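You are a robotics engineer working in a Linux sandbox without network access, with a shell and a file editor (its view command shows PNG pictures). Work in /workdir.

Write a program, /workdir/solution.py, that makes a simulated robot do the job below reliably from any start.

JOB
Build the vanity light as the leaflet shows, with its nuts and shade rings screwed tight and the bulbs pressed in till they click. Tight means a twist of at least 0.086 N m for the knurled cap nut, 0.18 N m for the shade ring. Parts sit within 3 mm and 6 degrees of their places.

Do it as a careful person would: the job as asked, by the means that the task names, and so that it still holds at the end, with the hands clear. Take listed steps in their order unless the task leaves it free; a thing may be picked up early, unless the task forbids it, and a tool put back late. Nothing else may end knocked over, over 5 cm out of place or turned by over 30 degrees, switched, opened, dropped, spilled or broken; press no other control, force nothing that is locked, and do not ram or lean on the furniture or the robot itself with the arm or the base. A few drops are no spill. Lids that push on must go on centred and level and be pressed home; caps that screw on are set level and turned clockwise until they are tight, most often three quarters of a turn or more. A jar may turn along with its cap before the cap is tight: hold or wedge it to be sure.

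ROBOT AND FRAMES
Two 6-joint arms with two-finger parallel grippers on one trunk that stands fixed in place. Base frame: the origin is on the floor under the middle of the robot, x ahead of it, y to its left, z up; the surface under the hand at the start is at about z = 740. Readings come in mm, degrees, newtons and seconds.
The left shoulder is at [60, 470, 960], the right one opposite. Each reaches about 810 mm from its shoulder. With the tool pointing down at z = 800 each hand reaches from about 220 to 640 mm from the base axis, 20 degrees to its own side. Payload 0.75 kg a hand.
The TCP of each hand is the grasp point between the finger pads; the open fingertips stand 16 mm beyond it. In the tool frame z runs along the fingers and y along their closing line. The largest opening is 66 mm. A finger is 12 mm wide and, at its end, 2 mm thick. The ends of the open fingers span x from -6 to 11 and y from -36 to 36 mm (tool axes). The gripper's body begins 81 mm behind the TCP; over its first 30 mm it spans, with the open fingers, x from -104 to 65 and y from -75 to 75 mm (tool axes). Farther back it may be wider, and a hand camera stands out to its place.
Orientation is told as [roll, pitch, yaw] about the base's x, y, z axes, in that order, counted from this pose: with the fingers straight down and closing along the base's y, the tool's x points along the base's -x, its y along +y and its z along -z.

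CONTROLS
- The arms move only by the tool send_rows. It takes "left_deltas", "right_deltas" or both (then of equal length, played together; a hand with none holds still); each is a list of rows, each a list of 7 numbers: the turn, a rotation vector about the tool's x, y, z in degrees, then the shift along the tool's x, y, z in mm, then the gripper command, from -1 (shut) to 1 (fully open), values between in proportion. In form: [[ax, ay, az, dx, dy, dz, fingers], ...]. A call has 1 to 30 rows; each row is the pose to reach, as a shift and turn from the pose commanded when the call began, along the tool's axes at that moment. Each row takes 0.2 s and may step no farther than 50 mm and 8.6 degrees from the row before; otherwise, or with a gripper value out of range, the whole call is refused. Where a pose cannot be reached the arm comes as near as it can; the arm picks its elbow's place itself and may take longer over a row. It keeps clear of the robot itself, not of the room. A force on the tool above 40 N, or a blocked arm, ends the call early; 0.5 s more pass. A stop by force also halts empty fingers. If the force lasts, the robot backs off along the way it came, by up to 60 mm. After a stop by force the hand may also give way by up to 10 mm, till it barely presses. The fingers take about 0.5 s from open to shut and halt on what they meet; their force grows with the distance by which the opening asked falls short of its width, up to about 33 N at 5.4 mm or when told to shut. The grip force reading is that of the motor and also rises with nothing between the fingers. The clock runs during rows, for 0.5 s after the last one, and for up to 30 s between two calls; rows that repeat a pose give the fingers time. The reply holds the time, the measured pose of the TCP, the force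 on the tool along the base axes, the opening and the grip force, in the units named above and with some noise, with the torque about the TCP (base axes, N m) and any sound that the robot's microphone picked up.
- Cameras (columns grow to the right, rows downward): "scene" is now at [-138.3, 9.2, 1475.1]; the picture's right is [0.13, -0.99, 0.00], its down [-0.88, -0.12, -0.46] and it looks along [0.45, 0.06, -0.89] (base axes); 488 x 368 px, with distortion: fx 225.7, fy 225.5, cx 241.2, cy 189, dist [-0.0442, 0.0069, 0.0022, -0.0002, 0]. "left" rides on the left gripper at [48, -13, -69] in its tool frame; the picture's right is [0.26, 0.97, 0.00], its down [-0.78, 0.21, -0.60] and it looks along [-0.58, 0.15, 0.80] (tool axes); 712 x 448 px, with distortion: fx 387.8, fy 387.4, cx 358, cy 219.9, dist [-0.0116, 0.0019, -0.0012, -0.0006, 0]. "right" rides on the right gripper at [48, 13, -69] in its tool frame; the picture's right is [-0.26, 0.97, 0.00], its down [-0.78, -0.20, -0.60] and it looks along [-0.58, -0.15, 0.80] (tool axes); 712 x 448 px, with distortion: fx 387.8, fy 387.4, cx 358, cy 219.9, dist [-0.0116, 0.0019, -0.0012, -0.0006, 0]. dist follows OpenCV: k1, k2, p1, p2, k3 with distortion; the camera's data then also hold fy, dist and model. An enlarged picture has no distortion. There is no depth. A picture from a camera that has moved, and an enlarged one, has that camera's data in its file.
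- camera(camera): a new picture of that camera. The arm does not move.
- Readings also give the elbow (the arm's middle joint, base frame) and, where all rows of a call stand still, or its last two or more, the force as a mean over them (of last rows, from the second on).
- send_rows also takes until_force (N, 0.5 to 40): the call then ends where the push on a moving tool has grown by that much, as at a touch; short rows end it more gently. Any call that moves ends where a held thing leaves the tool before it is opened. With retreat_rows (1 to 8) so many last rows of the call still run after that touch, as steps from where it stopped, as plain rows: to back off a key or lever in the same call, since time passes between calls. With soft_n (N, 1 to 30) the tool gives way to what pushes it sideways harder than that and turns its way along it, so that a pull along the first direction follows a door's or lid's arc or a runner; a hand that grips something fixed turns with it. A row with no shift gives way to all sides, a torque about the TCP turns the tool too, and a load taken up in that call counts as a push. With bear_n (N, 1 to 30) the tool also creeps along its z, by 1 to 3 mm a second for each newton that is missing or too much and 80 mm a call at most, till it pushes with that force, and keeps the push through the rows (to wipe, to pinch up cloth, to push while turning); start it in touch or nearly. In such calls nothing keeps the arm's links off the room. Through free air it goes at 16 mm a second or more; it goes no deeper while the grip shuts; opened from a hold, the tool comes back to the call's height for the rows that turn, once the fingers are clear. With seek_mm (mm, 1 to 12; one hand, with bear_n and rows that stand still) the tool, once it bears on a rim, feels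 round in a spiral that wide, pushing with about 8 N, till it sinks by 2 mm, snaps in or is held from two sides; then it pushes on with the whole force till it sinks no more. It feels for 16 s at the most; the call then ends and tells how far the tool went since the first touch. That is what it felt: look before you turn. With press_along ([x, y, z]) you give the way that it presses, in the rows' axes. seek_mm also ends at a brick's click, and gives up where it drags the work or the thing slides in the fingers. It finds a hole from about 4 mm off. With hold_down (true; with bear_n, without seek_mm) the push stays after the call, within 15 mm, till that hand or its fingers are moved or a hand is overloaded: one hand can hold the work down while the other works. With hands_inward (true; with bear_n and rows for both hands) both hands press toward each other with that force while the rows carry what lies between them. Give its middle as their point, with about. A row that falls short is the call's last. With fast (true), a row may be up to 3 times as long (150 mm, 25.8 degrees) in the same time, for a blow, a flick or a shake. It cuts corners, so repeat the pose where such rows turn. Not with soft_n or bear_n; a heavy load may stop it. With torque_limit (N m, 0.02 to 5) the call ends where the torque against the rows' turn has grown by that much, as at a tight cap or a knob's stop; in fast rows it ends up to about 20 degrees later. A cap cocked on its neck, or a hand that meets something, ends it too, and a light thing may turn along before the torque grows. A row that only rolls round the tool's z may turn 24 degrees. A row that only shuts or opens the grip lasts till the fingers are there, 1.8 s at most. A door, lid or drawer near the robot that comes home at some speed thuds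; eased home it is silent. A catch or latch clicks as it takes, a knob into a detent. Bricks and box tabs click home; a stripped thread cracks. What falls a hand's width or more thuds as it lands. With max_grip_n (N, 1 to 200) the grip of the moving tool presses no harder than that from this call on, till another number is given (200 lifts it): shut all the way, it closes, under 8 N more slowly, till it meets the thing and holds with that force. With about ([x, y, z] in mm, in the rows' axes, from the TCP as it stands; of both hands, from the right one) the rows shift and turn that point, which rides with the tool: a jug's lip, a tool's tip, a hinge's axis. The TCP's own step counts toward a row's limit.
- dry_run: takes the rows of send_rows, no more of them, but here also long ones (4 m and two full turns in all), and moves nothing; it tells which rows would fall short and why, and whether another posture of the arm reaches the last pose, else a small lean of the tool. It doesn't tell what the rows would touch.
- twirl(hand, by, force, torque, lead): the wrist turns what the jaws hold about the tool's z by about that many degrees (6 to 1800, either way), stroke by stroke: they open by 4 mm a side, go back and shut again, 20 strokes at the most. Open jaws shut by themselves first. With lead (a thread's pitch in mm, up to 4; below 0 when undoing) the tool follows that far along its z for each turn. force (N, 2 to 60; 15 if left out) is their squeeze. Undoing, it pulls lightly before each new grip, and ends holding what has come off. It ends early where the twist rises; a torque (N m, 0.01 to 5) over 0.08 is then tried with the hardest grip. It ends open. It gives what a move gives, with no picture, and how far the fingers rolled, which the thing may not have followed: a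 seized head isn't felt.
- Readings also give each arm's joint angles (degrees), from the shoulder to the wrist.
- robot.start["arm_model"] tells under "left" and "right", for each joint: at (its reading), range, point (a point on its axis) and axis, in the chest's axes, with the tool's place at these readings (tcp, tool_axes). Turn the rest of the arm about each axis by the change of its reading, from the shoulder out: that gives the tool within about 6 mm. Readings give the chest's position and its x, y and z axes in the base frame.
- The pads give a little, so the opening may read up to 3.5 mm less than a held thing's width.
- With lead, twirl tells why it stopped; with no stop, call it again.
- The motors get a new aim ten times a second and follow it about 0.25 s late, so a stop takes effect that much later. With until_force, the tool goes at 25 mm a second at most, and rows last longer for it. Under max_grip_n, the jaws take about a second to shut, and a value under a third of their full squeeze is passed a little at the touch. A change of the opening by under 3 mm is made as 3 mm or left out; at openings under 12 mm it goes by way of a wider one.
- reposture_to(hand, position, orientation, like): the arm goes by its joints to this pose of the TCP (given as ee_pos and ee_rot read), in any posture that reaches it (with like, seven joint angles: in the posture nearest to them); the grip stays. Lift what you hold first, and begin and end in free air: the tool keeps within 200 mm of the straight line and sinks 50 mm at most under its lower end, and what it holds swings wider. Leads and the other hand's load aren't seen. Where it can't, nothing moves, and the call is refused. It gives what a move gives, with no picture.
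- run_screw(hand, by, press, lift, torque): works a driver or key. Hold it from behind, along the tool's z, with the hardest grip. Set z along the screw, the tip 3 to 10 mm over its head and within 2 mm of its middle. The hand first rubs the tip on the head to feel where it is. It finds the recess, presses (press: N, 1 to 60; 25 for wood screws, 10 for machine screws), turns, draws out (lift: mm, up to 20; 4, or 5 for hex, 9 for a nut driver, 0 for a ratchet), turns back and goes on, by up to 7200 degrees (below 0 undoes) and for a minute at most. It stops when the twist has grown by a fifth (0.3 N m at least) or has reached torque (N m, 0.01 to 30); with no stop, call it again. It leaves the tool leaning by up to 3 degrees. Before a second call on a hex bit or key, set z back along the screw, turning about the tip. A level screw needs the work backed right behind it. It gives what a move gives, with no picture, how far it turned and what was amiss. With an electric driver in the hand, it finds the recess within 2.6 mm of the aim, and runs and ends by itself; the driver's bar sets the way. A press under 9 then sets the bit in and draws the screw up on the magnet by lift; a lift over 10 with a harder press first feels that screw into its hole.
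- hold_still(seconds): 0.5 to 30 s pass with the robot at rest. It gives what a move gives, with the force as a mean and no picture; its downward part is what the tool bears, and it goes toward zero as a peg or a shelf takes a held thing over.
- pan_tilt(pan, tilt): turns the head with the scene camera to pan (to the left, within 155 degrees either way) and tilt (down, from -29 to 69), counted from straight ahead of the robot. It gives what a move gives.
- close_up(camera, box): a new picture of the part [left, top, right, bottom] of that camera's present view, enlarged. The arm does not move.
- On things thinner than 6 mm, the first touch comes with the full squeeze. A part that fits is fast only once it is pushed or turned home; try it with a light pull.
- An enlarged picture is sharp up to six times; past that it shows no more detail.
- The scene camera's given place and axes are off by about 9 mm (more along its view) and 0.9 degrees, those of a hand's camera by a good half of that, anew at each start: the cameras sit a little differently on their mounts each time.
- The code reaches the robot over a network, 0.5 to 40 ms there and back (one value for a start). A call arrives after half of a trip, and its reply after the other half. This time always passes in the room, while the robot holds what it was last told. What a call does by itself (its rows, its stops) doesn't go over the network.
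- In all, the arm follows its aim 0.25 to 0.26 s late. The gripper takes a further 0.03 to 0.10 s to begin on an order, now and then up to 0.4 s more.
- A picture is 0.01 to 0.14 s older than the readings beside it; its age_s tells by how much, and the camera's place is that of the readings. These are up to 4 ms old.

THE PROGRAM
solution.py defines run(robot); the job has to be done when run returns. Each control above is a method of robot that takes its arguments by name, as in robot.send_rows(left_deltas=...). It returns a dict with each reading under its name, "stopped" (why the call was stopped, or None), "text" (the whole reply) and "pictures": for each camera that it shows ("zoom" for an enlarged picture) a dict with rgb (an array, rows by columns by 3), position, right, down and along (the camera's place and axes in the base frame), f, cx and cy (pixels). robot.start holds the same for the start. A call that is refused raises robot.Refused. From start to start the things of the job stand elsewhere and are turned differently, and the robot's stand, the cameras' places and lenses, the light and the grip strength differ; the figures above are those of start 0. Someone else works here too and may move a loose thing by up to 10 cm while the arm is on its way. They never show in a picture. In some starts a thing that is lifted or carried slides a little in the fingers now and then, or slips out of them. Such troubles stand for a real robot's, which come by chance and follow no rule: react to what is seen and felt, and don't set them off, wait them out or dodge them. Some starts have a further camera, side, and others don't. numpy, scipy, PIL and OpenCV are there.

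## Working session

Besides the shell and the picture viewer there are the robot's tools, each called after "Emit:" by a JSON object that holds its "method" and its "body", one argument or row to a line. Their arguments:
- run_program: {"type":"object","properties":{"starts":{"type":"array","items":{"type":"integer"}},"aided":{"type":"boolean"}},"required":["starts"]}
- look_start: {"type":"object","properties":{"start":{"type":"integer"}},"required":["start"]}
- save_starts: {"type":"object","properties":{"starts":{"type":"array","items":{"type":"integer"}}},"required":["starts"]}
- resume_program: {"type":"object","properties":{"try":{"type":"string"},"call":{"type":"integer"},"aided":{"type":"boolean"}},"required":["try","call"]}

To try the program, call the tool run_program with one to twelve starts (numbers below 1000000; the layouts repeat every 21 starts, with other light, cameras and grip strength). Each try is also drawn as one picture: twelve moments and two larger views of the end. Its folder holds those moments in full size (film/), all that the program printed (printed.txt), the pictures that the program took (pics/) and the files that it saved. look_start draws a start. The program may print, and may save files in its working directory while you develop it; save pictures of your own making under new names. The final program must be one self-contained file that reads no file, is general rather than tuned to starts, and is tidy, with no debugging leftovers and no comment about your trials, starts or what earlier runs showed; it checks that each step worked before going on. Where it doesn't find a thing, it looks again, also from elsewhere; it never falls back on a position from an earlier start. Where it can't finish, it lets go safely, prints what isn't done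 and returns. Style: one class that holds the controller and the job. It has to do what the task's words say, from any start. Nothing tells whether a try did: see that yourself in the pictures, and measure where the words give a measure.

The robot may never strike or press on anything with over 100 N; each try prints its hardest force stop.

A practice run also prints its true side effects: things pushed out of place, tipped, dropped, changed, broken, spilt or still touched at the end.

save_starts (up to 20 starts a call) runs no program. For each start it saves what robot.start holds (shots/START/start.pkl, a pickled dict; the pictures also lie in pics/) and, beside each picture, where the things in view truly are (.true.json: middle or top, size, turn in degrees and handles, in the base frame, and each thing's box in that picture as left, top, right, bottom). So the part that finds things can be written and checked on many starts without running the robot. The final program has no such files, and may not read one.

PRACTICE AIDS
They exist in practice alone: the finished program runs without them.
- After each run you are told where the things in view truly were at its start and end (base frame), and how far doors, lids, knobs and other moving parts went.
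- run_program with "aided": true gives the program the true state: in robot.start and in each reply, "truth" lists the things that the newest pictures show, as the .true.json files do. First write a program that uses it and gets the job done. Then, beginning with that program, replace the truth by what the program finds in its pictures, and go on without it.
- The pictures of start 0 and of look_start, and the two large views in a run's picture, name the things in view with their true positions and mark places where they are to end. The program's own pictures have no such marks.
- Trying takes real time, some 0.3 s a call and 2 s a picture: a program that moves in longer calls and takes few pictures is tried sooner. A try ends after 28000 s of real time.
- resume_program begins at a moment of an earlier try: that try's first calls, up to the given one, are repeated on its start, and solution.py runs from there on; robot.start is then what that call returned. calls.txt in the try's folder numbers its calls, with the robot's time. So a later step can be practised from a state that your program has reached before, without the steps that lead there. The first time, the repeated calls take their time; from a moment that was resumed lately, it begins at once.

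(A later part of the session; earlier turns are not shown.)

```bash
cd /workdir && cat src/work.py d1.py harness.py build.py
```

```text
    # ------------------------------------------------------------ taking and putting down

    def sight_part(self, arm, part, P):
        """Measures a loose part from close by. Returns its pose, spun as nearly like P as can be."""
        view, kind = self.snap(arm), part.kind
        self.sight_fixture(view, least=120)
        place = carry(P, (BALL if kind == "bulb" else SHAPES[kind]).middle)
        guesses = [P @ pose([0, y, 0]) for y in range(-160, 161, 20)] if kind == "bar" else [P] + self.rests(kind, place, 12)
        fit = self.fit_part(view, kind, guesses, self.spread_at_rest(kind, place), 18, self.in_the_way(self.standing(part)), tries=5)
        self.note('    part %.2f %.2f n%d' % (fit.worth, fit.score, fit.count), difference(fit.T, P)[:3], 'axis', fit.T[:3, 2], 'z %.1f' % fit.T[2, 3])  #dbg
        if fit.worth < 0.42:
            self.phantoms.append((kind, place))
            self.forget(part)
            raise Hitch(f"the {kind} is not where it was")
        part.T = fit.T
        return fit.T if kind == "bar" else pose(fit.T[:3, 3], swing(P[:3, 2], fit.T[:3, 2]) @ P[:3, :3])

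    def pick(self, parts, early=False):
        """Takes the handiest of these parts. If it lies otherwise than was thought, the grip is planned anew."""
        for _ in range(4):
            plan = self.plan_pick(parts, early)
            if plan.cost > 150:
                raise Hitch(f"no {parts[0].kind} can be reached")
            arm, part, spec = plan.arm, plan.part, KINDS[plan.part.kind]
            grip = spec.grips[plan.grip].T
            self.note('PICK', part.kind, arm.name, 'cost %.1f' % plan.cost, 'grip', plan.grip, plan.P[:3, 3], self.told(arm, plan.P @ grip), 'to', plan.way.slot.y if plan.way.slot else plan.way.goal[:2, 3])  #dbg
            self.fly(arm, plan.P @ grip @ pose([0, 0, -STAND_OFF]), spec.opening)
            P, parts = self.sight_part(arm, part, plan.P), [part]
            if degrees_between(P[:3, 2], plan.P[:3, 2]) < 8 and np.linalg.norm(P[:3, 3] - plan.P[:3, 3]) < 20:
                break
        T = P @ grip
        if self.joints(arm, T)[1] > REACH + 3:
            raise Hitch(f"the {part.kind} is out of reach")
        part.failed.append(plan.grip)
        self.go(arm, T @ pose([0, 0, -32]), T, pace=0.5)
        self.settle(arm, T, [3, 0, FINGERTIP], 2.2, tries=2)
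        if part.kind == "gasket" and self.tool(arm)[2, 3] > T[2, 3] + 1:
            self.go(arm, T, pace=0.2)
        self.grip(arm, 0, free=False)
        self.note('    gap', arm.gap, 'high %.1f' % (self.tool(arm)[2, 3] - T[2, 3]))  #dbg
        if abs(arm.gap - spec.width) > 4.5 or arm.gap < spec.least:
            self.let_go(arm, spec.opening)
            raise Hitch(f"the fingers missed the {part.kind}")
        held = inverse(self.tool(arm)) @ P
        arm.held = Record(part=part, T=shifted(held, [0, -(held @ grip @ pose([3, 0, FINGERTIP]))[1, 3], 0]), early=early, misses=0)
        path = self.straight(arm, self.tool(arm, self.raised(arm, self.tool(arm), 22)), pace=0.05 if part.kind == "gasket" else 0.3)
        self.follow((arm, path))
        part.failed.pop()

    def let_go(self, arm, opening):
        """Opens the fingers and draws them back."""
        arm.held = None
        if arm.opening != opening:
            self.grip(arm, opening)
        back = self.tool(arm) @ pose([0, 0, -STAND_OFF])
        self.go(arm, self.tool(arm) @ pose([0, 0, -20]), self.tool(arm, self.raised(arm, back, 1)), pace=0.6)

    def deliver(self, arm):
        """Takes the held part to its post, or to a place from which it can be taken there."""
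        held = arm.held
        way = self.cheapest(arm, held.part, [Record(T=inverse(held.T))], np.zeros(1), held.early)
        if way.cost > 150:
            way = self.way_down(arm)
        self.note('DELIVER', held.part.kind, 'cost %.1f' % way.cost, way.slot.y if way.slot else way.goal[:2, 3], self.told(arm, way.goal @ inverse(held.T)))  #dbg
        if way.slot:
            self.insert(arm, way.slot, inverse(self.fixture) @ way.goal)
        else:
            self.put_down(arm, way.goal)

    def way_down(self, arm):
        """A free place for the held part that needs the least turn of the hand."""
        kind, P = arm.held.part.kind, self.pose_of(arm.held.part)
        places = self.resting_places(kind, [arm], self.relief(self.standing()), kind == "bulb")
        if not places:
            raise Hitch(f"there is no room for the {kind}")
        goal = min(places, key=lambda T: degrees_between(T[:3, 2], P[:3, 2]))
        return Record(cost=0, slot=None, goal=pose(goal[:3, 3], swing(P[:3, 2], goal[:3, 2]) @ P[:3, :3]))

    def put_down(self, arm, goal):
        held = arm.held
        self.fly(arm, shifted(goal, UP * 25) @ inverse(held.T))
        view = self.snap(arm)
        self.sight_fixture(view, least=120)
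        if self.sight_load(view):
            self.go(arm, shifted(goal, UP * 6) @ inverse(held.T), shifted(goal, UP * -1.5) @ inverse(held.T), pace=0.3, free=False)
            self.note('    put down', difference(self.pose_of(held.part), goal) * D6)  #dbg
            P = self.pose_of(held.part)
            held.part.T = pose([*P[:2, 3], MAT], swing(P[:3, 2], UP) @ P[:3, :3]) if goal[2, 2] > 0.8 else pose([*P[:2, 3], goal[2, 3]], goal)
            self.let_go(arm, KINDS[held.part.kind].opening)

    # ------------------------------------------------------------ mounting

    def insert(self, arm, slot, spun):
        """Lowers the held part onto its post, lets go and checks that it sits there."""
        spec, held = KINDS[slot.kind], arm.held

        def at(height):
            return self.fixture @ pose([0, slot.y, height], spun) @ inverse(held.T)

        self.fly(arm, self.lookout(arm, at(spec.entry + 4), slot))
        view = self.snap(arm)
        if self.sight_fixture(view) is False:
            self.unsettle_fixture(15, 4)
            return self.look_at_fixture(arm)
        if not self.sight_load(view):
            return
        hover = at(spec.entry + 3.5)
        self.go(arm, pose([*hover[:2, 3], max(view.tool[2, 3] - 10, hover[2, 3] + 12)], hover), hover, pace=0.6)
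        self.settle(arm, hover, held.T[:3, 3], 0.6 if slot.kind == "nut" else 1.0)
        height = self.lower(arm, at, spec)
        if height > spec.caught and (held.misses or height < spec.entry - 5):
            way = (-self.tool(arm)[2, :3]).tolist()
            self.follow((arm, [(None, None)] * 3), free=False, bear_n=4, seek_mm=3, press_along=way)
            height = self.pose_of(held.part)[2, 3] - MAT
            self.note('    sought %.1f' % height, (inverse(self.fixture) @ self.pose_of(held.part))[:2, 3] - [0, slot.y])  #dbg
            if spec.rest + 4 < height < spec.caught:
                self.go(arm, shifted(self.tool(arm), UP * (spec.rest - height)), pace=0.25, free=False)
        self.unsettle_fixture(0.7, 0.15)
        if height > spec.caught:
            held.misses += 1
            self.go(arm, at(spec.entry + 15), pace=0.4)
            raise Hitch(f"the {slot.kind} did not go onto its post")
        held.part.T, held.part.slot, slot.part = pose([0, slot.y, height], spun), slot, held.part
        if slot.kind == "gasket":
            arm.held = None
            self.relax(arm, 53)
            self.take_readings(self.robot.hold_still(seconds=1.0))
        self.let_go(arm, spec.opening)
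        self.check_seat(arm, slot, spec.rest if slot.kind in ("nut", "ring", "bulb") else spec.seat)
        slot.done = slot.kind not in ("nut", "ring", "bulb")

    def lower(self, arm, at, spec):
        """Lowers the held part in steps, as long as it follows. Returns the height of its foot."""
        for goal in [level for level in (spec.entry - 6, spec.entry - 16) if level > spec.rest + 2] + [spec.rest - 1]:
            self.go(arm, at(goal), pace=0.25, free=False)
            height = goal + self.tool(arm)[2, 3] - at(goal)[2, 3]
            self.note('    lower to %.1f: %.1f' % (goal, height), (inverse(self.fixture) @ self.pose_of(arm.held.part))[:2, 3], self.reply[arm.name + '_force'])  #dbg
            if height > goal + 3.5 or self.reply["stopped"]:
                break
        return height

    def check_seat(self, arm, slot, height):
        """Looks whether a part sits on its post at that height. If not, it counts as loose again."""
        view, part, spec = self.snap(arm), slot.part, KINDS[slot.kind]
        self.sight_fixture(view)
        guesses = [self.fixture @ pose([0, slot.y, z], part.T) for z in np.arange(spec.seat, spec.entry + 1, 5)]
        fit = self.fit_part(view, slot.kind, guesses, spread_of([1, 1, 4], [3, 3, 1]), 2, self.in_the_way(self.standing(part)))
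        found = inverse(self.fixture) @ fit.T
        self.note('    seat %.2f %.2f n%d' % (fit.worth, fit.score, fit.count), found[:3, 3] - [0, slot.y, 0], 'tilt %.1f' % degrees_between(found[:3, 2], UP), 'want', height)  #dbg
        part.T = pose([0, slot.y, height], part.T if slot.kind == "bar" else None)

    def roll(self, arm, end, opening, **options):
        """Sets the grip, and then turns the last joint alone to the angle end (degrees)."""
        aim, by = arm.aim, end - math.degrees(arm.aim[5])
        angles = np.linspace(0, by, math.ceil(abs(by) / 23.9) + 1)[int(opening == arm.opening):]
        rows = [[0, 0, float(angle), 0, 0, 0, 2 * opening / OPENING - 1] for angle in angles]
        arm.aim, arm.opening, arm.way[5] = np.r_[aim[:5], math.radians(end)], opening, by > 0
        self.take_readings(self.robot.send_rows(**{arm.name + "_deltas": rows}, **options))

    def take_post(self, slot, height, opening, roll):
        """Brings open fingers down round, or onto, the part on a post, with the last joint at roll degrees."""
        for rise in (40, 0):
            arm, T = self.over_post(slot, height)
            q = np.r_[self.joints(arm, T)[0][:5], math.radians(roll)]
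            T = self.tool(arm, q)
            if rise:
                self.fly(arm, self.tool(arm, self.raised(arm, T @ pose([0, 0, -rise]), 1)), opening)
                self.sight_fixture(self.snap(arm))
        self.note('POST', slot.kind, slot.y, arm.name, self.told(arm, T))  #dbg
        return arm, T

    def screw(self, slot):
        """Turns a nut or a ring clockwise, stroke by stroke, till it is tight or the hand has to be set anew."""
        spec, thread = KINDS[slot.kind], THREADS[slot.kind]
        gap, most = spec.width + 11, 720 + 360 * (spec.rest - spec.seat) / thread.pitch

        def foot():
            return max(spec.rest - thread.pitch * slot.turned / 360, spec.seat)

        arm, T = self.take_post(slot, foot() + thread.grip[0] + 1, gap, -165)
        self.go(arm, T @ pose([0, 0, -18]), T, pace=0.4)
        self.settle(arm, T, [0, 0, FINGERTIP], 0.8)
        while slot.turned < most:
            self.relax(arm, 0, max_grip_n=thread.squeeze)
            self.note('    shut', arm.gap, carry(inverse(self.fixture) @ self.tool(arm), [0, 0, FINGERTIP]), self.reply[arm.name + '_force'])  #dbg
            if abs(arm.gap - spec.width) > 2.5:
                slot.turned += 100
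                break
            before = arm.q[5]
            self.roll(arm, 140, 0, torque_limit=thread.stop)
            slot.turned += max(math.degrees(arm.q[5] - before), 60)
            tips = carry(inverse(self.fixture) @ self.tool(arm), [0, 0, FINGERTIP])
            self.note('    stroke total %.0f' % slot.turned, 'twist %.3f' % self.twist(arm), arm.gap, tips, self.reply[arm.name + '_force'])  #dbg
            if self.reply["stopped"] or self.twist(arm) > 0.7 * thread.tight:
                slot.done = tips[2] > spec.seat + 1.5 and self.tighten(arm, spec, thread)
                self.prove(arm, slot)  #dbg
                break
            if not spec.seat + 2.5 < tips[2] < foot() + thread.grip[1] or np.linalg.norm(tips[:2] - [0, slot.y]) > 5:
                break
            self.roll(arm, -165, gap)
        self.unsettle_fixture(2, 0.5)
        self.relax(arm, gap, max_grip_n=200)
        self.let_go(arm, gap)
        if slot.done:
            self.check_seat(arm, slot, spec.seat)
        elif slot.turned >= most:
            slot.turned -= 600
            raise Hitch(f"the {slot.kind} does not get tight")

    def tighten(self, arm, spec, thread):
        """Turns on in small steps with the hardest grip. Tells whether the torque proved the part tight."""
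        self.relax(arm, 0, max_grip_n=200)
        twists = []
        while arm.aim[5] < math.radians(170) and len(twists) < 24 and abs(arm.gap - spec.width) < 2.5:
            self.roll(arm, math.degrees(arm.aim[5]) + (5 if twists else 8), 0)
            twists.append(self.twist(arm))
            self.note('      tighten %.3f' % twists[-1], arm.gap, 'lag %.1f' % math.degrees(arm.aim[5] - arm.q[5]))  #dbg
            if len(twists) > 1 and np.mean(twists[-2:]) > thread.tight:
                return abs(arm.gap - spec.width) < 2.5
            if len(twists) > 3 and np.mean(twists[-3:]) < 0.45 * thread.tight:
                break
        return False

    def twist(self, arm):
        """The torque with which the part resists a clockwise turn."""
        return -float(self.tool(arm)[:3, 2] @ self.reply[arm.name + "_ft_torque"])

    def press(self, slot):
        """Presses a bulb down by its top till it clicks."""
        spec = KINDS["bulb"]
        arm, T = self.take_post(slot, spec.rest + GLOBE + 21.4, 14, 0)
        hover = shifted(T, UP * 6)
        self.go(arm, hover, pace=0.4)
        self.settle(arm, hover, [3, 0, FINGERTIP], 1.0)
        for depth in (3, 7, 11, 15, 19):
            self.go(arm, shifted(T, UP * -depth), pace=0.2, free=False)
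            self.note('    press', depth, difference(self.tool(arm), T) * D6, self.reply[arm.name + '_force'])  #dbg
            if "click" in self.reply["text"] or self.reply["stopped"]:
                break
        self.unsettle_fixture(1, 0.3)
        self.let_go(arm, 14)
        self.grip(arm, OPENING)
        self.check_seat(arm, slot, spec.seat)
        slot.done = True

    # ------------------------------------------------------------ the job

    def advance(self, kind):
        """Takes the next step toward having all parts of a kind mounted."""
        holder = next((arm for arm in self.arms if arm.held), None)
        begun = next((slot for slot in self.slots if slot.part and not slot.done), None)
        if holder:
            self.deliver(holder)
        elif begun:
            (self.press if begun.kind == "bulb" else self.screw)(begun)
        elif self.perched() and kind != "bulb":
            self.pick(self.perched(), early=True)
        elif not self.loose(kind):
            self.search(kind)
        elif kind == "shade" and len(self.loose(kind)) == 3 and self.shut_in():
            self.pick(self.shut_in(), early=True)
        else:
            self.pick(self.loose(kind))

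    def build(self):
        for kind in KINDS:
            hitches = 0
            while not all(slot.done for slot in self.slots if slot.kind == kind):
                try:
                    self.advance(kind)
                except Hitch as hitch:
                    self.note('HITCH', hitch)  #dbg
                    hitches += 1
                    if hitches > 8:
                        raise
class Dev(VanityLight):
    def told(self,arm,T):
        q,d=self.joints(arm,T); return 'lean %.0f d %.0f q456 %s'%(degrees_between(T[:3,2],-UP),d,np.degrees(q[3:]).round())
    def advance(self,kind):
        self.robot.keep(); super().advance(kind)
    def prove(self,arm,slot):
        if not slot.done or slot.y<=0 or slot.kind=='nut': return
        gap=KINDS[slot.kind].width+11
        self.roll(arm,0,gap); self.relax(arm,0,max_grip_n=200)
        for k in range(8):
            self.roll(arm,8*k+8,0); self.note('      prove twist %.3f'%self.twist(arm),'lag %.1f' % math.degrees(arm.aim[5] - arm.q[5]),'tips',carry(inverse(self.fixture)@self.tool(arm),[0,0,16]))
    def true(self,kind,T):
        name={'bar':'cover bar','nut':'cap nut','cup':'socket cup','gasket':'gasket','shade':'dish','ring':'shade ring','bulb':'bulb'}[kind]
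        c=carry(T,SHAPES[kind].middle); L=[t for t in self.robot.__dict__.get('truth',[]) if name in t['name']]
        if L:
            t=min(L,key=lambda t:np.linalg.norm(c-t['centre'])); self.note('      TRUE',t['centre'],'tilt',t['tilt'],'ft',t['foot_top_z'],'est-true',(c-t['centre']).round(1)); return np.linalg.norm(c-t['centre'])
        return 0
    def check_seat(self,arm,slot,height):
        super().check_seat(arm,slot,height); self.true(slot.kind,self.pose_of(slot.part))
    def sight_part(self,arm,part,P):
        try: P=super().sight_part(arm,part,P)
        except Hitch:
            if self.true(part.kind,P)>15: raise
            self.note('FALSE ALARM'); self.parts.append(part); self.phantoms.pop()
        self.true(part.kind,P); return P
    def sight_load(self,view):
        r=super().sight_load(view); self.true(view.arm.held.part.kind,view.tool@view.arm.held.T); return r
    def number(self): return int(os.getcwd().split('start')[-1])
    def main(self):
        if self.fixture is None: self.survey()
        for kind in [k for k in KINDS if k not in SKIP.get(self.number(),())]:
            hitches=0
            while not all(slot.done for slot in self.slots if slot.kind==kind):
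                try: self.advance(kind)
                except Hitch as h:
                    self.note('HITCH',h); hitches+=1
                    if hitches>2: raise
SKIP={n:('nut',) for n in (4,6,7,10)}
import os, pickle, time, traceback
class Logged:
    """dev only: logs all calls (pictures without pixels: they lie in pics/)"""
    def __init__(self, robot):
        self.r=robot; self.start=robot.start; self.Refused=robot.Refused; self.log=[]; self.job=None; self.notes=open('notes.txt','w'); self.t=robot.start.get('time_s',0); self.n=0; self.t0=time.time()
    def strip(self,r): return {**r,'pictures':{c:{a:b for a,b in p.items() if a!='rgb'} for c,p in r['pictures'].items()}}
    def note(self,*a): print(f'[{self.n} {self.t:.1f}]',*a,file=self.notes,flush=True)
    def __getattr__(self,n):
        f=getattr(self.r,n)
        def call(**k):
            try: r=f(**k)
            except self.Refused as e: self.note('REFUSED',n,e); raise
            self.t=r.get('time_s',self.t); self.n+=1
            st={a.name:dict(aim=None if a.aim is None else a.aim.copy(),way=a.way.copy(),lead=a.lead.copy(),asked=getattr(a,'asked',None),before=a.q.copy()) for a in self.job.arms} if self.job else None
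            self.log.append((n,k,self.strip(r),st))
            if r.get('truth'): self.truth=r['truth']
            if r['stopped']: self.note('STOPPED',n,r['stopped'])
            for line in r['text'].split('\n'):
                if n not in('camera','close_up') and not line.startswith(('time_s','left_','right_','chest','head pan','left joints','right joints','stops so far','stopped in')) and line.strip(): self.note('   >',n,line[:400])
            return r
        return call
    def save(self): pickle.dump((self.strip(self.start),self.log),open('log.pkl','wb')); self.note('real seconds',round(time.time()-self.t0))
    def keep(self):
        pickle.dump({k:v for k,v in vars(self.job).items() if k not in('robot','note','reply')},open(f'state_{self.n}.pkl','wb')); self.note('KEPT',self.n)
def run(robot):
    np.set_printoptions(precision=2,suppress=True,linewidth=200)
    r=Logged(robot)
    if 'RESUME' in globals():
        job=Dev.__new__(Dev); job.robot=r; r.n=RESUME[1]
        if os.path.exists(f'/workdir/runs/{RESUME[0]}/state_{r.n}.pkl'):
            vars(job).update(pickle.load(open(f'/workdir/runs/{RESUME[0]}/state_{r.n}.pkl','rb'))); job.reply=robot.start
    else: job=Dev(r)
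    r.job=job; job.note=r.note
    try: job.main()
    except Exception:
        r.note(traceback.format_exc()); print(traceback.format_exc()[-300:])
    finally: r.save()
"""python3 build.py [dev files...]: concatenates the parts into lib.py and solution.py. 'lib': only lib.py; 'final': no debug lines"""
import sys,os
parts=['vision','arms','things','job','look','survey','plan','work']
s=''.join(open(f'/workdir/src/{p}.py').read().rstrip('\n')+'\n' for p in parts if os.path.exists(f'/workdir/src/{p}.py'))
dbg="\n\nD6=np.array([1,1,1,57.3,57.3,57.3])\nVanityLight.note=lambda *a:None\n"
open('/workdir/lib.py','w').write(s+dbg)
if sys.argv[1:]==['final']:
    open('/workdir/solution.py','w').write(''.join(l for l in s.splitlines(True) if not l.rstrip().endswith('#dbg')))
elif sys.argv[1:]!=['lib']:
    open('/workdir/solution.py','w').write(s+dbg+''.join('\n\n'+open(f).read() for f in sys.argv[1:]))
```

```bash
cd /workdir && cat src/look.py src/plan.py | cut -c1-200
```

```text
    # ------------------------------------------------------------ looking

    def snap(self, arm, box=None, patience=2):
        """A picture from the hand, or an enlarged part of it. It is taken again if the arm had not come to rest."""
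        if box is None:
            view = view_of(self.robot.camera(camera=arm.name)["pictures"][arm.name])
        else:
            view = view_of(self.robot.close_up(camera=arm.name, box=[float(v) for v in box])["pictures"]["zoom"])
        view.arm, view.gap, view.enlarged = arm, arm.gap, box is not None
        view.q = backward(shifted(view.T @ inverse(arm.told_mount), -arm.shoulder))[0]
        drift = np.linalg.norm((forward(view.q) - forward(arm.q))[:3, 3])
        if drift > 0.3: self.note('    drift %.2f' % drift)  #dbg
        if patience and drift > 0.7 and box is None:
            self.take_readings(self.robot.hold_still(seconds=0.5))
            return self.snap(arm, box, patience - 1)
        return self.placed(view)

    def placed(self, view):
        """Gives a view its camera's pose and what blocks it, by the present calibration."""
        view.tool = self.tool(view.arm, view.q)
        view.T = view.tool @ view.arm.mount
        view.screens = [(solid, view.tool) for solid in finger_screens(view.gap)]
        return view

    def find_mount(self, arm, views):
        """Finds how the camera sits on the hand from where the fingers show."""
        rgb = np.median([view.rgb for view in views], 0).astype(np.uint8)
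        still = [Record(**{**vars(view), "T": pose(), "screens": []}) for view in views]
        blend = Record(**{**vars(still[0]), "image": smoothed(rgb)})
        solids = [(solid, inverse(camera_mount(arm.side))) for solid in fingers(views[0].gap)]
        starts = [(score, pose(np.r_[shift * (100 + depth) / blend.f, depth])) for depth in range(-16, 17, 4)
                  for score, shift in scored_shifts(blend, edges_of(blend, [(s, shifted(T, UP * depth)) for s, T in solids]), 90, 2)]
        fits = [fit_body([blend], solids, T, spread_of(6, 0.6), reaches=(14, 8, 4, 2), prior=pose())
                for _, T in sorted(starts, key=lambda start: -start[0])[:8]]
        fit = fit_body(still, solids, max(fits, key=lambda f: f.score).T, spread_of(5, 0.5), reaches=(4, 2, 2), prior=pose())
        arm.mount = camera_mount(arm.side) @ inverse(fit.T)
        return fit.score

    def pose_of(self, part):
        """Where a part is: on the fixture, in a hand or by itself."""
        arm = next((arm for arm in self.arms if arm.held and arm.held.part is part), None)
        return self.tool(arm) @ arm.held.T if arm else self.fixture @ part.T if part.slot else part.T

    def landmarks(self):
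        """What shows the fixture's place exactly, in its frame, and the parts that only hide it."""
        rings = [part for part in self.parts if part.slot and part.slot.done and part.kind == "ring"]
        marks = FIXTURE + [(SHAPES["ring"], part.T) for part in rings]
        return marks, [(SHAPES[part.kind], self.pose_of(part)) for part in self.parts if not any(part is r for r in rings)]

    def fit_fixture(self, view, guesses, spread, radius):
        """The best fit of the fixture within radius pixels of any guessed pose, or None if it is out of sight."""
        marks, screens = self.landmarks()
        starts = []
        for T in guesses:
            edges = edges_of(view, [(shape, T @ P) for shape, P in marks], screens + view.screens, 7)
            if len(edges.X) >= 25:
                middle, share = edges.X.mean(0), min(1, len(edges.X) / 200) ** 0.3
                starts += [(score * share, shifted(T, on_level(view, project(view, middle) + shift, middle[2]) - middle), T)
                           for score, shift in (scored_shifts(view, edges, radius, 2) if radius > 16 else [(1, 0)])]
        fits = [fit_body([view], marks, start, spread, screens, (12, 8, 4, 2), T)
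                for _, start, T in sorted(starts, key=lambda start: -start[0])[:4]]
        return max(fits, key=lambda fit: fit.score * min(1, fit.count / 200) ** 0.3, default=None)

    def sight_fixture(self, view, least=25):
        """Fits the fixture near where it is expected, and learns from that. Tells whether it was there,
        or None if too little of it is in sight."""
        J, scatter = self.sighting_model(view)
        spread = 3 * (J @ self.doubt @ J.T + scatter)
        edges = edges_of(view, [(shape, self.fixture @ T) for shape, T in FIXTURE], view.screens, 10)
        rows = normal_rows(view, edges, self.fixture[:3, 3])
        radius = min(2 * math.sqrt(((rows @ spread) * rows).sum(1).max(initial=0)), 70)
        yaws = (0, -0.05, 0.05) if spread[5, 5] > 0.04 ** 2 else (0,)
        fit = self.fit_fixture(view, [moved(self.fixture, [0, 0, 0, 0, 0, yaw]) for yaw in yaws], spread, radius)
        if fit is None or fit.count < least:
            self.note('    fixture hidden')  #dbg
            return None
        if fit.score < 0.42:
            self.note('    fixture not seen %.2f n%d' % (fit.score, fit.count))  #dbg
            return False
        self.calibrate(view, fit)
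        return True

    def fit_part(self, view, kind, guesses, spread, slack, screens=(), tries=3, squash=1.0):
        """The best fit of a part to a view, from the likeliest of the guessed poses and their shifts by up to slack mm.
        squash scales the part along its y."""
        shape, starts, screens, form = SHAPES[kind], [], list(screens), np.diag([1, squash, 1, 1])
        for T in guesses:
            middle = carry(T, shape.middle)
            edges, scale = edges_of(view, [(shape, T @ form)], screens + view.screens), carry(inverse(view.T), middle)[2] / view.f[0]
            for score, shift in scored_shifts(view, edges, slack / scale, 2) if len(edges.X) > 10 else []:
                starts.append((score * len(edges.X) ** 0.15, pose(middle + view.T[:3, :2] @ shift * scale, T), pose(middle, T)))
        fits = [fit_body([view], [(shape, pose(-shape.middle) @ form)], start, spread, screens, (8, 5, 3, 2), prior)
                for _, start, prior in sorted(starts, key=lambda start: -start[0])[:tries]]
        fit = max(fits, key=lambda fit: fit.score * fit.count ** 0.15, default=Record(T=guesses[0] @ pose(shape.middle), score=0.0, count=0))
        fit.T = fit.T @ pose(-shape.middle)
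        return self.judged(fit, view, kind, screens)

    @staticmethod
    def judged(fit, view, kind, screens):
        """Gives a fit its worth, which also counts its colour and how much of the part shows."""
        shape = SHAPES[kind]
        fit.kind, fit.view, fit.place = kind, view, carry(fit.T, shape.middle)
        step = 5 * max(np.linalg.norm(fit.place - view.T[:3, 3]) - 0.5 * min(shape.size, 100), 40) / view.f[0]
        fit.share = fit.count / len(outline(shape, carry(inverse(fit.T), view.T[:3, 3]), step)[0])
        colour, (low, high) = colour_of(view, shape, fit.T, screens + view.screens), np.transpose([*COLOURS[kind], (-0.9, 9)])
        odd = np.linalg.norm(colour - np.clip(colour, low, high))
        near = np.linalg.norm(fit.place - view.T[:3, 3]) < 220
        shown = min(1, fit.share / (0.45 if kind == "bar" else 0.65) * (1 + 0.3 * near))
        fit.worth = fit.score * shown ** 0.6 / (1 + (odd / (0.9 if near else 0.3)) ** 2)
        return fit

    def sight_load(self, view):
        """Measures how the part lies in the fingers. Tells whether that is nearly as it was thought."""
        held = view.arm.held
        kind, was = held.part.kind, held.T
        axes = np.kron(np.eye(2), view.tool[:3, :3])
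        spread = axes @ spread_of([2.5, 1.0 + 3 * (kind == "shade"), 2.5], [2.5 + 2.5 * (kind == "shade"), 5, 2.5]) @ axes.T
        swings = [(a, b, 0) for a in ((0, -0.12, 0.12, -0.24, 0.24) if kind == "shade" else (0,)) for b in (0, -0.15, 0.15, -0.3, 0.3)]
        guesses = [view.tool @ pose([3, 0, 12], turn(by)) @ pose([-3, 0, -12]) @ held.T for by in swings]
        fit = self.fit_part(view, kind, guesses, spread, 6, tries=5, squash=min((view.gap + 1) / 50.2, 1) if kind == "gasket" else 1)
        self.note('    load %.2f n%d' % (fit.score, fit.count), difference(inverse(view.tool) @ fit.T, held.T) * D6, 'at', (inverse(view.tool) @ fit.T)[:3, 3], 'gap', view.gap)  #dbg
        if fit.score > 0.3:
            held.T = inverse(view.tool) @ fit.T
        return degrees_between(was[:3, 2], held.T[:3, 2]) < 10

    # ------------------------------------------------------------ planning

    def standing(self, without=None):
        """The parts that are in no hand."""
        return [part for part in self.parts if part is not without and not any(arm.held and arm.held.part is part for arm in self.arms)]

    def relief(self, parts):
        """Height maps of the table with these parts: one with room for the fingers, one with room for the hand."""
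        solids = self.in_the_way(parts) + [(shape, self.mat @ T) for shape, T in ON_MAT if shape is PEG]
        heights = np.full(MAP_SIZE, TABLE, np.float32)
        (front, back), width = LEAFLET_SIDES
        for (xs, ys), z in [(MAT_SIDES, MAT)] + [(((x, back), width), MAT + 1.8 * (x - front)) for x in range(front, back - 20, 8)]:
            corners = carry(self.mat, [(xs[i], ys[j], 0) for i, j in ((0, 0), (0, 1), (1, 1), (1, 0))])
            cv2.fillConvexPoly(heights, np.column_stack(cells(corners)[::-1]).astype(np.int32), z)
        for shape, T in solids:
            if not hasattr(shape, "skin"):
                shape.skin = skin(shape, 3.5)
            X = carry(T, shape.skin)
            np.maximum.at(heights, cells(X), X[:, 2])
        tight, wide = (cv2.dilate(heights, cv2.getStructuringElement(cv2.MORPH_ELLIPSE, (n, n))) for n in (5, 13))
        return Record(tight=tight, wide=wide)

    def effort(self, arm, poses, opening, ground):
        """How awkward it is for the arm to take the tool through poses (an array: steps, choices, 4, 4).
        The first step is where the work is done."""
        q, distance = self.joints(arm, poses)
        able = ((q > LIMITS[0]) & (q < LIMITS[1])).all((0, -1)) & (distance < REACH).all(0) & (np.ptp(q[..., 5], axis=0) < 1)
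        q, distance, poses = q[0, able], distance[:, able], poses[:, able]
        touch = np.maximum(overlap(ground.tight, poses, finger_points(opening)), 0).max(0, initial=0)
        knock = np.maximum(overlap(ground.wide, poses, BODY) + 8, 0).max(0, initial=0)
        lean = np.degrees(np.arccos(np.clip(-poses[0, :, 2, 2], -1, 1)))
        cost = np.full(able.shape, np.inf)
        cost[able] = (np.maximum(distance[0] - 530, 0) ** 2 / 400 + np.maximum(distance.max(0) - 575, 0) / 6 + (lean / 28) ** 2
                      + np.maximum(0.6 - q[:, 4], 0) * 10 + 0.7 * abs(q[:, 3]) + 0.25 * abs(q[:, 5]) + np.maximum(abs(q[:, 5]) - 2.6, 0) * 10
                      + np.where(touch < 14, touch, 4 * touch) + 0.7 * knock + np.maximum(knock - 10, 0) * 3)
        return cost

    def stances(self, arm, kind, P, grips, ground, rises=None):
        """For each grip, the cost of the best way to hold a part at P, and the part's pose spun for that way.
        The hand comes along its fingers; with rises, it also comes down from those heights."""
        angles = np.radians(np.arange(0, 360, 180 if kind == "bar" else 10))
        spun = np.array([P @ pose(R=R) for R in spins(2, angles)])
        T = (spun[:, None] @ np.array([grip.T for grip in grips])).reshape(-1, 4, 4)
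        steps = [T, T @ pose([0, 0, -25]), T @ pose([0, 0, -STAND_OFF])] + [pose(UP * rise) @ T for rise in rises or ()]
        cost = self.effort(arm, np.array(steps), KINDS[kind].opening, ground).reshape(len(angles), -1)
        return cost.min(0), spun[cost.argmin(0)]

    def slot_options(self, arm, kind, grips, ground):
        spec, options = KINDS[kind], []
        for slot in self.slots:
            if slot.kind == kind and slot.part is None:
                cost, poses = self.stances(arm, kind, self.fixture @ pose([0, slot.y, spec.rest]), grips, ground,
                                           [spec.entry - spec.rest + 25])
                options.append(Record(cost=1.3 * cost, poses=poses, slot=slot))
        return options

    def resting_places(self, kind, arms, ground, lie=False):
        """Free places within reach of these arms, as poses of a part that stands or lies there."""
        X, room = [], []
        for sides, level in [(MAT_SIDES, MAT)] + [(BESIDE_MAT, TABLE)] * (kind == "bulb"):
            X.append(carry(self.mat, box_points(*sides, (level - MAT,) * 2, 12)))
            room.append(cv2.distanceTransform((abs(ground.tight - level) < 2).astype(np.uint8), cv2.DIST_L2, 5)[cells(X[-1])] * CELL)
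        X, room = np.concatenate(X), np.concatenate(room) - {"bulb": 45, "bar": 100}.get(kind, SHAPES[kind].size)
        if kind == "bulb":
            room = np.minimum(room, (carry(inverse(self.mat), X)[:, 0] - TABLE_SIDES[0][0] - 90) / 2)
        far = np.array([np.linalg.norm((X - arm.shoulder)[:, :2], axis=1) for arm in arms])
        cost = (np.maximum(abs(far - 400) - 90, 0) ** 2).sum(0) / 2000 + np.maximum(30 - room, 0) / 4 + 1e3 * (room < 6)
        places = []
        while len(places) < (2 if lie else 4) and cost.min() < 100:
            places.append(X[np.argmin(cost)])
            cost[np.linalg.norm(X - places[-1], axis=1) < 50] = np.inf
        if lie:
            return [lying(kind, place, heading) for place in places for heading in np.arange(8) * math.pi / 4]
        return [pose(place, self.mat) for place in places]

    def relay_options(self, arm, kind, grips, ground):
        """Places where the arm can put a part down so that it, or the other arm, takes it from there to a slot."""
        options, own = [], KINDS[kind].grips
        lie = kind == "bulb" or min(lean_of(grip.T) for grip in grips) > 74
        tips = np.array([pose() if lie else tipped(kind, grip) for grip in grips])
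        grips = [Record(T=tip @ grip.T) for tip, grip in zip(tips, grips)]
        for taker in self.arms:
            onward = np.min([option.cost for option in self.slot_options(taker, kind, own, ground)], 0) + [g.cost for g in own]
            useful = [grip for grip, cost in zip(own, onward) if cost < 40]
            for P in self.resting_places(kind, (arm, taker), ground, lie) if useful else ():
                then = (self.stances(taker, kind, P, useful, ground)[0] + onward[onward < 40]).min()
                if then < 60:
                    cost, poses = self.stances(arm, kind, P, grips, ground, [30])
                    options.append(Record(cost=cost + then + RELAY_COST, poses=poses @ tips, slot=None))
        return options

    def cheapest(self, arm, part, grips, before, early, beat=np.inf):
        """The best grip and goal, given what each grip has cost before: a slot, or else a place on the way.
        A part that is taken early goes to a place that stays in reach when the shades are on."""
        ground = self.relief(self.standing(part) + (SHADES_ON if early else []))
        chosen = np.flatnonzero(before < before.min() + 20)
        grips, before = [grips[k] for k in chosen], before[chosen]
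        options = [] if early else self.slot_options(arm, part.kind, grips, ground)
        if before.min() + RELAY_COST + 2 < min([beat] + [(option.cost + before).min() for option in options]):
            options += self.relay_options(arm, part.kind, grips, ground)
        if not options:
            return Record(cost=np.inf)
        option = min(options, key=lambda option: (option.cost + before).min())
        k = np.argmin(option.cost + before)
        return Record(cost=option.cost[k] + before[k], grip=chosen[k], goal=option.poses[k], slot=option.slot)

    def grip_costs(self, arm, part, ground):
        grips = KINDS[part.kind].grips
        cost, poses = self.stances(arm, part.kind, part.T, grips, ground)
        return cost + [grip.cost + 3 * part.failed.count(k) + 2 * len(part.failed) for k, grip in enumerate(grips)], poses

    def plan_pick(self, parts, early):
        """Which of these parts to take next, with which arm and how."""
        choices, best = [], Record(cost=np.inf)
        for part in parts:
            ground = self.relief(self.standing(part))
            choices += [(arm, part, *self.grip_costs(arm, part, ground)) for arm in self.arms]
        for arm, part, cost, poses in sorted(choices, key=lambda choice: choice[2].min()):
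            if cost.min() < best.cost:
                way = self.cheapest(arm, part, KINDS[part.kind].grips, cost, early, best.cost)
                if way.cost < best.cost:
                    best = Record(cost=way.cost, arm=arm, part=part, grip=way.grip, P=poses[way.grip], way=way)
        return best

    def shut_in(self):
        """The loose rings that would be much harder to take once the shades are on."""
        rings = []
        for ring in self.loose("ring"):
            others = [part for part in self.standing(ring) if part.kind != "shade"]
            now, later = (min(self.grip_costs(arm, ring, self.relief(parts))[0].min() for arm in self.arms)
                          for parts in (self.standing(ring), others + SHADES_ON))
            if later > now + RELAY_COST:
                rings.append(ring)
        return rings

    def perched(self):
        """The bulbs whose globes lie so near the mat's edge that they may roll off it."""
        return [bulb for bulb in self.loose("bulb") if not bulb.failed and -28 < self.past_mat(carry(bulb.T, UP * GLOBE))[0] < 8]

    def loose(self, kind):
        return [part for part in self.parts if part.kind == kind and not part.slot]

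    def lookout(self, arm, hover, slot):
        """A pose near the one over a post, from which the post's place can be told best."""
        marks, screens = self.landmarks()
        marks, post = [(shape, self.fixture @ T) for shape, T in marks], carry(self.fixture, [0, slot.y, KINDS[slot.kind].entry])
        load, ground = SHAPES[slot.kind], self.relief(self.standing())
        screens = [(shape, T) for shape, T in screens if not np.allclose(T, self.pose_of(arm.held.part))]
        sideways = [np.zeros(3)] + [spins(2, k * math.pi / 4)[:, 0] * way for way in (45, 90) for k in range(8)]
        best = (np.inf, shifted(hover, UP * 30))
        for shift in [side + UP * rise for side in sideways for rise in (25, 55)]:
            way = np.array([shifted(hover, shift * [t, t, 1]) for t in (1, 0.5, 0)])
            cost = self.effort(arm, way[:, None], arm.gap, ground)[0] / 30 + np.linalg.norm(shift) / 250
            if cost < best[0] and overlap(ground.tight, way @ arm.held.T, skin(load, 12)).max() < -10:
                view = Record(**{**vars(arm.lens), "T": way[0] @ arm.mount})
                hidden = screens + [(load, way[0] @ arm.held.T)] + [(solid, way[0]) for solid in finger_screens(arm.gap)]
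                rows = normal_rows(view, edges_of(view, marks, hidden, 10), post)
                doubt = np.linalg.inv(rows.T @ rows / 8 + np.linalg.inv(spread_of(2, 0.5)))
                best = min(best, (cost + math.sqrt(doubt[0, 0] + doubt[1, 1]), way[0]), key=lambda pair: pair[0])
        return best[1]

    def over_post(self, slot, height):
        """An arm, and a pose for it with the fingertips at that height of a post and the last joint's axis
        through the post there, as upright as the reach allows."""
        point = carry(self.fixture, [0, slot.y, height])
        arm = self.nearest_arm(point)
        bearing = math.atan2(*(point - arm.shoulder)[1::-1])
        for lean in np.radians(np.arange(0, 25, 0.5)):
            T = pose(point, spins(2, bearing) @ spins(1, -lean) @ DOWN) @ pose([0, 0, -FINGERTIP]) @ moved(pose(), arm.error[12:])
            if self.joints(arm, T)[1] < 590:
                return arm, T
        raise Hitch("the fixture is out of reach")
```

```bash
cd /workdir && cat src/survey.py | cut -c1-200
```

```text
    # ------------------------------------------------------------ finding the things

    def find_fixture(self, views):
        """Finds the fixture with no knowledge of its place, and calibrates the arms that see it."""
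        guesses = [pose([x, y, MAT], spins(2, yaw)) for x in (430, 510) for y in range(-100, 501, 75) for yaw in (-0.06, 0, 0.06)]
        fits = [(self.fit_fixture(view, guesses, spread_of(25, 4), 45), view) for view in views]
        fits = sorted(((fit, view) for fit, view in fits if fit), key=lambda pair: -pair[0].score * min(1, pair[0].count / 300) ** 0.5)
        if not fits or fits[0][0].score < 0.5 or fits[0][0].count < 150:
            raise Hitch("the fixture was not found")
        fit, view = fits[0]
        self.fixture = self.mat = pose([*fit.T[:2, 3], MAT], spins(2, rotvec(fit.T)[2]))
        self.calibrate(view, fit)
        for _, view in fits[1:]:
            self.sight_fixture(self.placed(view), least=100)

    def past_mat(self, place):
        """How far a place lies beyond the mat's nearest edge (below zero on the mat), and the way out there."""
        x, y, _ = carry(inverse(self.mat), place)
        (x0, x1), (y0, y1) = MAT_SIDES
        beyond = [x - x1, y - y1, x0 - x, y0 - y]
        return max(beyond), self.mat[:3, :3] @ spins(2, np.argmax(beyond) * math.pi / 2)[:, 0]

    def rests(self, kind, place, slack):
        """The ways in which a part may rest with its middle (a bulb's globe) within slack of a place."""
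        beyond, out = self.past_mat(place)
        foot, shape = np.r_[place[:2], MAT if beyond < 0 else TABLE], SHAPES[kind]
        if kind == "bar":
            return [pose(foot, self.mat[:3, :3] @ spins(2, yaw)) for yaw in np.radians([0, -5, 5, -10, 10])]
        if kind == "bulb":
            return [lying(kind, foot, heading) for heading in np.arange(24) * math.pi / 12]
        if kind == "gasket" and any(s is PEG and np.linalg.norm(carry(self.mat, T[:3, 3]) - foot) < 12 + slack for s, T in ON_MAT):
            return [pose(foot + UP * 8)]
        poses, radius = [pose(foot)], shape.P[1, 0]
        if kind == "nut":
            return poses + [lying(kind, foot, heading) for heading in np.arange(8) * math.pi / 4]
        if -6 - slack < beyond < radius + 6 + slack:
            tilt = math.atan2(MAT - TABLE, radius + np.clip(beyond, 0.2 * radius, 0.8 * radius))
            R = turn(np.cross(UP, out) * tilt)
            poses.append(pose([*(place - R @ shape.middle)[:2], TABLE + radius * math.sin(tilt)], R))
        return poses

    def in_the_way(self, parts):
        """The solids of the fixture, of the stands and of these parts."""
        return ([(shape, self.fixture @ T) for shape, T in FIXTURE] + [(shape, self.mat @ T) for shape, T in ON_MAT if shape is STAND]
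                + [(SHAPES[part.kind], self.pose_of(part)) for part in parts])

    def open_ground(self, view, screens):
        """A copy of a view whose edge maps hold only what shows on the open table, and a mask of that."""
        maps = view_maps(view)
        uv = np.stack(np.meshgrid(*(np.arange(0, n, 4.0) for n in view.size)), -1)
        X = on_level(view, uv, MAT + 4).reshape(-1, 3)
        own = carry(inverse(self.mat), X)
        free = inside(own, TABLE_SIDES) & ~inside(own, LEAFLET_SIDES) & (carry(inverse(view.T), X)[:, 2] > 0)
        for shape, T in screens + view.screens:
            free[free] = ~hides(shape, carry(inverse(T), X[free]), carry(inverse(T), view.T[:3, 3]))
        free = cv2.erode(cv2.resize(free.reshape(uv.shape[:2]).astype(np.uint8), maps.shape[:0:-1]), np.ones((3, 3), np.uint8)) > 0
        return Record(**{**vars(view), "maps": np.where(free, maps, np.float32(0.25)), "free": free})

    def glimpses(self, view, kind):
        """Where a view of the open ground may show a part of this kind: pairs of score and place."""
        shape, found, r = BALL if kind == "bulb" else SHAPES[kind], [], 44
        busy = cv2.boxFilter((view.maps.max(0) > 0.6).astype(np.float32), -1, (r + 8, r + 8), normalize=False)
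        for v in range(r, view.size[1], 2 * r - 6):
            for u in range(r, view.size[0], 2 * r - 6):
                place = on_level(view, [u, v], MAT + 10)
                if busy[v // 2, u // 2] < 12 or not inside(carry(inverse(self.mat), place), TABLE_SIDES, 60):
                    continue
                poses = self.rests(kind, place, 1.4 * r * np.linalg.norm(place - view.T[:3, 3]) / view.f[0])
                for T in poses[:1] if kind in ("nut", "bulb") else poses:
                    middle = carry(T, shape.middle)
                    edges = edges_of(view, [(shape, T)])
                    if len(edges.X) > (120 if kind == "bar" else 12):
                        found += [(score, on_level(view, project(view, middle) + shift, middle[2]))
                                  for score, shift in scored_shifts(view, edges, r, 2) if score > 0.45]
        return found

    def sightings(self, grounds, kind, screens):
        """The likeliest parts of a kind in views of the open ground, each judged by all views that show it."""
        glimpses = sorted(((score, place, view) for view in grounds for score, place in self.glimpses(view, kind)), key=lambda g: -g[0])
        tried, fits = [], []
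        for _, place, view in glimpses:
            if len(tried) < 26 and sum(np.linalg.norm((place - other)[:2]) < 16 for other in tried) < 2:
                tried.append(place)
                fits.append(self.fit_part(view, kind, self.rests(kind, place, 10), self.spread_at_rest(kind, place), 8, screens))
        best = []
        for fit in sorted(fits, key=lambda fit: -fit.worth):
            if fit.worth > 0.45 and all(np.linalg.norm(fit.place - other.place) > 16 for other in best):
                best.append(fit)
        for fit in best:
            spread, alike = self.spread_at_rest(kind, fit.place), [fit]
            for view in grounds:
                if view is not fit.view and len(edges_of(view, [(SHAPES[kind], fit.T)], screens + view.screens).X) > 0.3 * fit.count:
                    alike.append(self.fit_part(view, kind, [fit.T], spread, 15, screens, tries=2))
            mean = np.average([other.score for other in alike], weights=[other.share ** 2 + 1e-6 for other in alike])
            vars(fit).update(vars(max(alike, key=lambda other: other.worth)))
            fit.worth *= (mean / fit.score) ** (1.5 if kind == "bar" else 0.5)
        return best

    def missing(self, kind):
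        return len(KINDS[kind].posts) - sum(part.kind == kind for part in self.parts)

    def take_stock(self, views, least):
        """Finds missing parts in views of the table, the larger ones first, if their worth is at least that."""
        for kinds in (("bar", "shade"), ("cup", "gasket", "ring"), ("bulb",), ("nut",)):
            screens, kinds = self.in_the_way(self.standing()), [kind for kind in kinds if self.missing(kind)]
            grounds = [self.open_ground(view, screens) for view in views if kinds and view.enlarged == (kinds == ["nut"])]
            fits = [fit for kind in kinds for fit in self.sightings(grounds, kind, screens) if inside(carry(inverse(self.mat), fit.place), TABLE_SIDES)]
            for fit in fits:
                fit.worth *= 0.8 ** sum(kind == fit.kind and np.linalg.norm(place - fit.place) < 20 for kind, place in self.phantoms)
            for fit in sorted(fits, key=lambda fit: -fit.worth):
                apart = all(np.linalg.norm((carry(part.T, SHAPES[part.kind].middle) - fit.place)[:2])
                            > 0.6 * (min(SHAPES[part.kind].size, 40) + min(SHAPES[fit.kind].size, 40)) for part in self.parts if not part.slot)
                if apart and fit.worth > (0.5 if self.missing(fit.kind) else 0.62): self.note('  stock', fit.kind, fit.place.round(), '%.2f %.2f' % (fit.worth, fit.score), 'tilt %.0f' % degrees_betwee
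                if self.missing(fit.kind) and fit.worth > least and apart:
                    self.parts.append(Record(kind=fit.kind, T=fit.T, slot=None, failed=[]))

    def forget(self, part):
        """Strikes off a part that is not where it was thought to be."""
        self.last_seen[part.kind] = self.pose_of(part)[:3, 3]
        self.parts = [other for other in self.parts if other is not part]
        if part.slot:
            part.slot.part, part.slot.done = None, False

    def viewpoint(self, arm, place, twist=0.0):
        """A pose from which the hand's camera has a place and what is round it in view."""
        out = (place - arm.shoulder) * [1, 1, 0]
        position = arm.shoulder + unit(out) * np.clip(np.linalg.norm(out) - 100, 220, 490) + UP * 40
        return pose(position, spins(2, math.atan2(out[1], out[0]) + twist) @ DOWN)

    def nearest_arm(self, place):
        return min(self.arms, key=lambda arm: np.linalg.norm(place - arm.shoulder))

    def survey(self):
        """Both hands sweep the table with their cameras, to find the cameras' mounts, the fixture and the parts."""
        views = []
        for ys in ((700, -340), (450, -200), (200, -80)):
            stops = [(arm, pose([235, y, 1100], spins(2, math.radians(-15 * arm.side)) @ DOWN)) for arm, y in zip(self.arms, ys)]
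            if views:
                self.follow(*[(arm, self.straight(arm, T)) for arm, T in stops])
            for arm, T in stops:
                if not arm.sure:
                    self.jump(arm, T)
            views += [self.snap(arm, box) for arm in self.arms for box in (None,) + TILES]
        whole = [view for view in views if not view.enlarged]
        for arm in self.arms:
            score = self.find_mount(arm, [view for view in whole if view.arm is arm])
            self.note('mount %.2f' % score)  #dbg
            if score < 0.45:
                raise Hitch("the fingers were not found in the hand's pictures")
        self.find_fixture([self.placed(view) for view in whole])
        for arm in self.arms:
            if not arm.error.any():
                self.look_at_fixture(arm)
        self.take_stock([self.placed(view) for view in views], 0.55)

    def look_at_fixture(self, arm):
        """Finds the fixture anew, from one viewpoint after another."""
        for twist in (0, -0.4, 0.4):
            self.fly(arm, self.viewpoint(arm, self.fixture[:3, 3], twist), None if arm.held else OPENING)
            if self.sight_fixture(self.snap(arm), least=80):
                return
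            self.unsettle_fixture(20, 5)
        raise Hitch("the fixture was not found")

    def search(self, kind):
        """Looks for a missing part from one viewpoint after another, first where it was last seen."""
        near, views, count = self.last_seen.get(kind, self.mat[:3, 3]), [], self.missing(kind)
        places = sorted(carry(self.mat, box_points((-110, 170), (-600, 600), (0, 0), 280)), key=lambda place: np.linalg.norm(place - near))
        for place, twist in [(near, 0), (near, 0.7), (near, -0.7)] * (kind in self.last_seen) + [(place, 0) for place in places]:
            arm = self.nearest_arm(place)
            self.fly(arm, self.viewpoint(arm, place, twist), OPENING)
            fresh = [self.snap(arm, box) for box in (None,) + TILES * (kind == "nut")]
            self.sight_fixture(fresh[0], least=100)
            views += fresh
            self.take_stock([self.placed(view) for view in fresh], 0.66)
            if self.missing(kind) < count:
                return
        self.take_stock(views, 0.52)
        if self.missing(kind) == count:
            raise Hitch(f"a {kind} was not found")

    def spread_at_rest(self, kind, place, shift=10.0):
        """How far a resting part's pose may be from a guess."""
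        edge = -15 < self.past_mat(place)[0] < 40 and kind != "bar"
        tilt = 7 if edge or kind == "bulb" else 1.5
        return spread_of([shift, shift, 4 if edge else 2.5], [tilt, tilt, 4 if kind == "bar" else 15])
```

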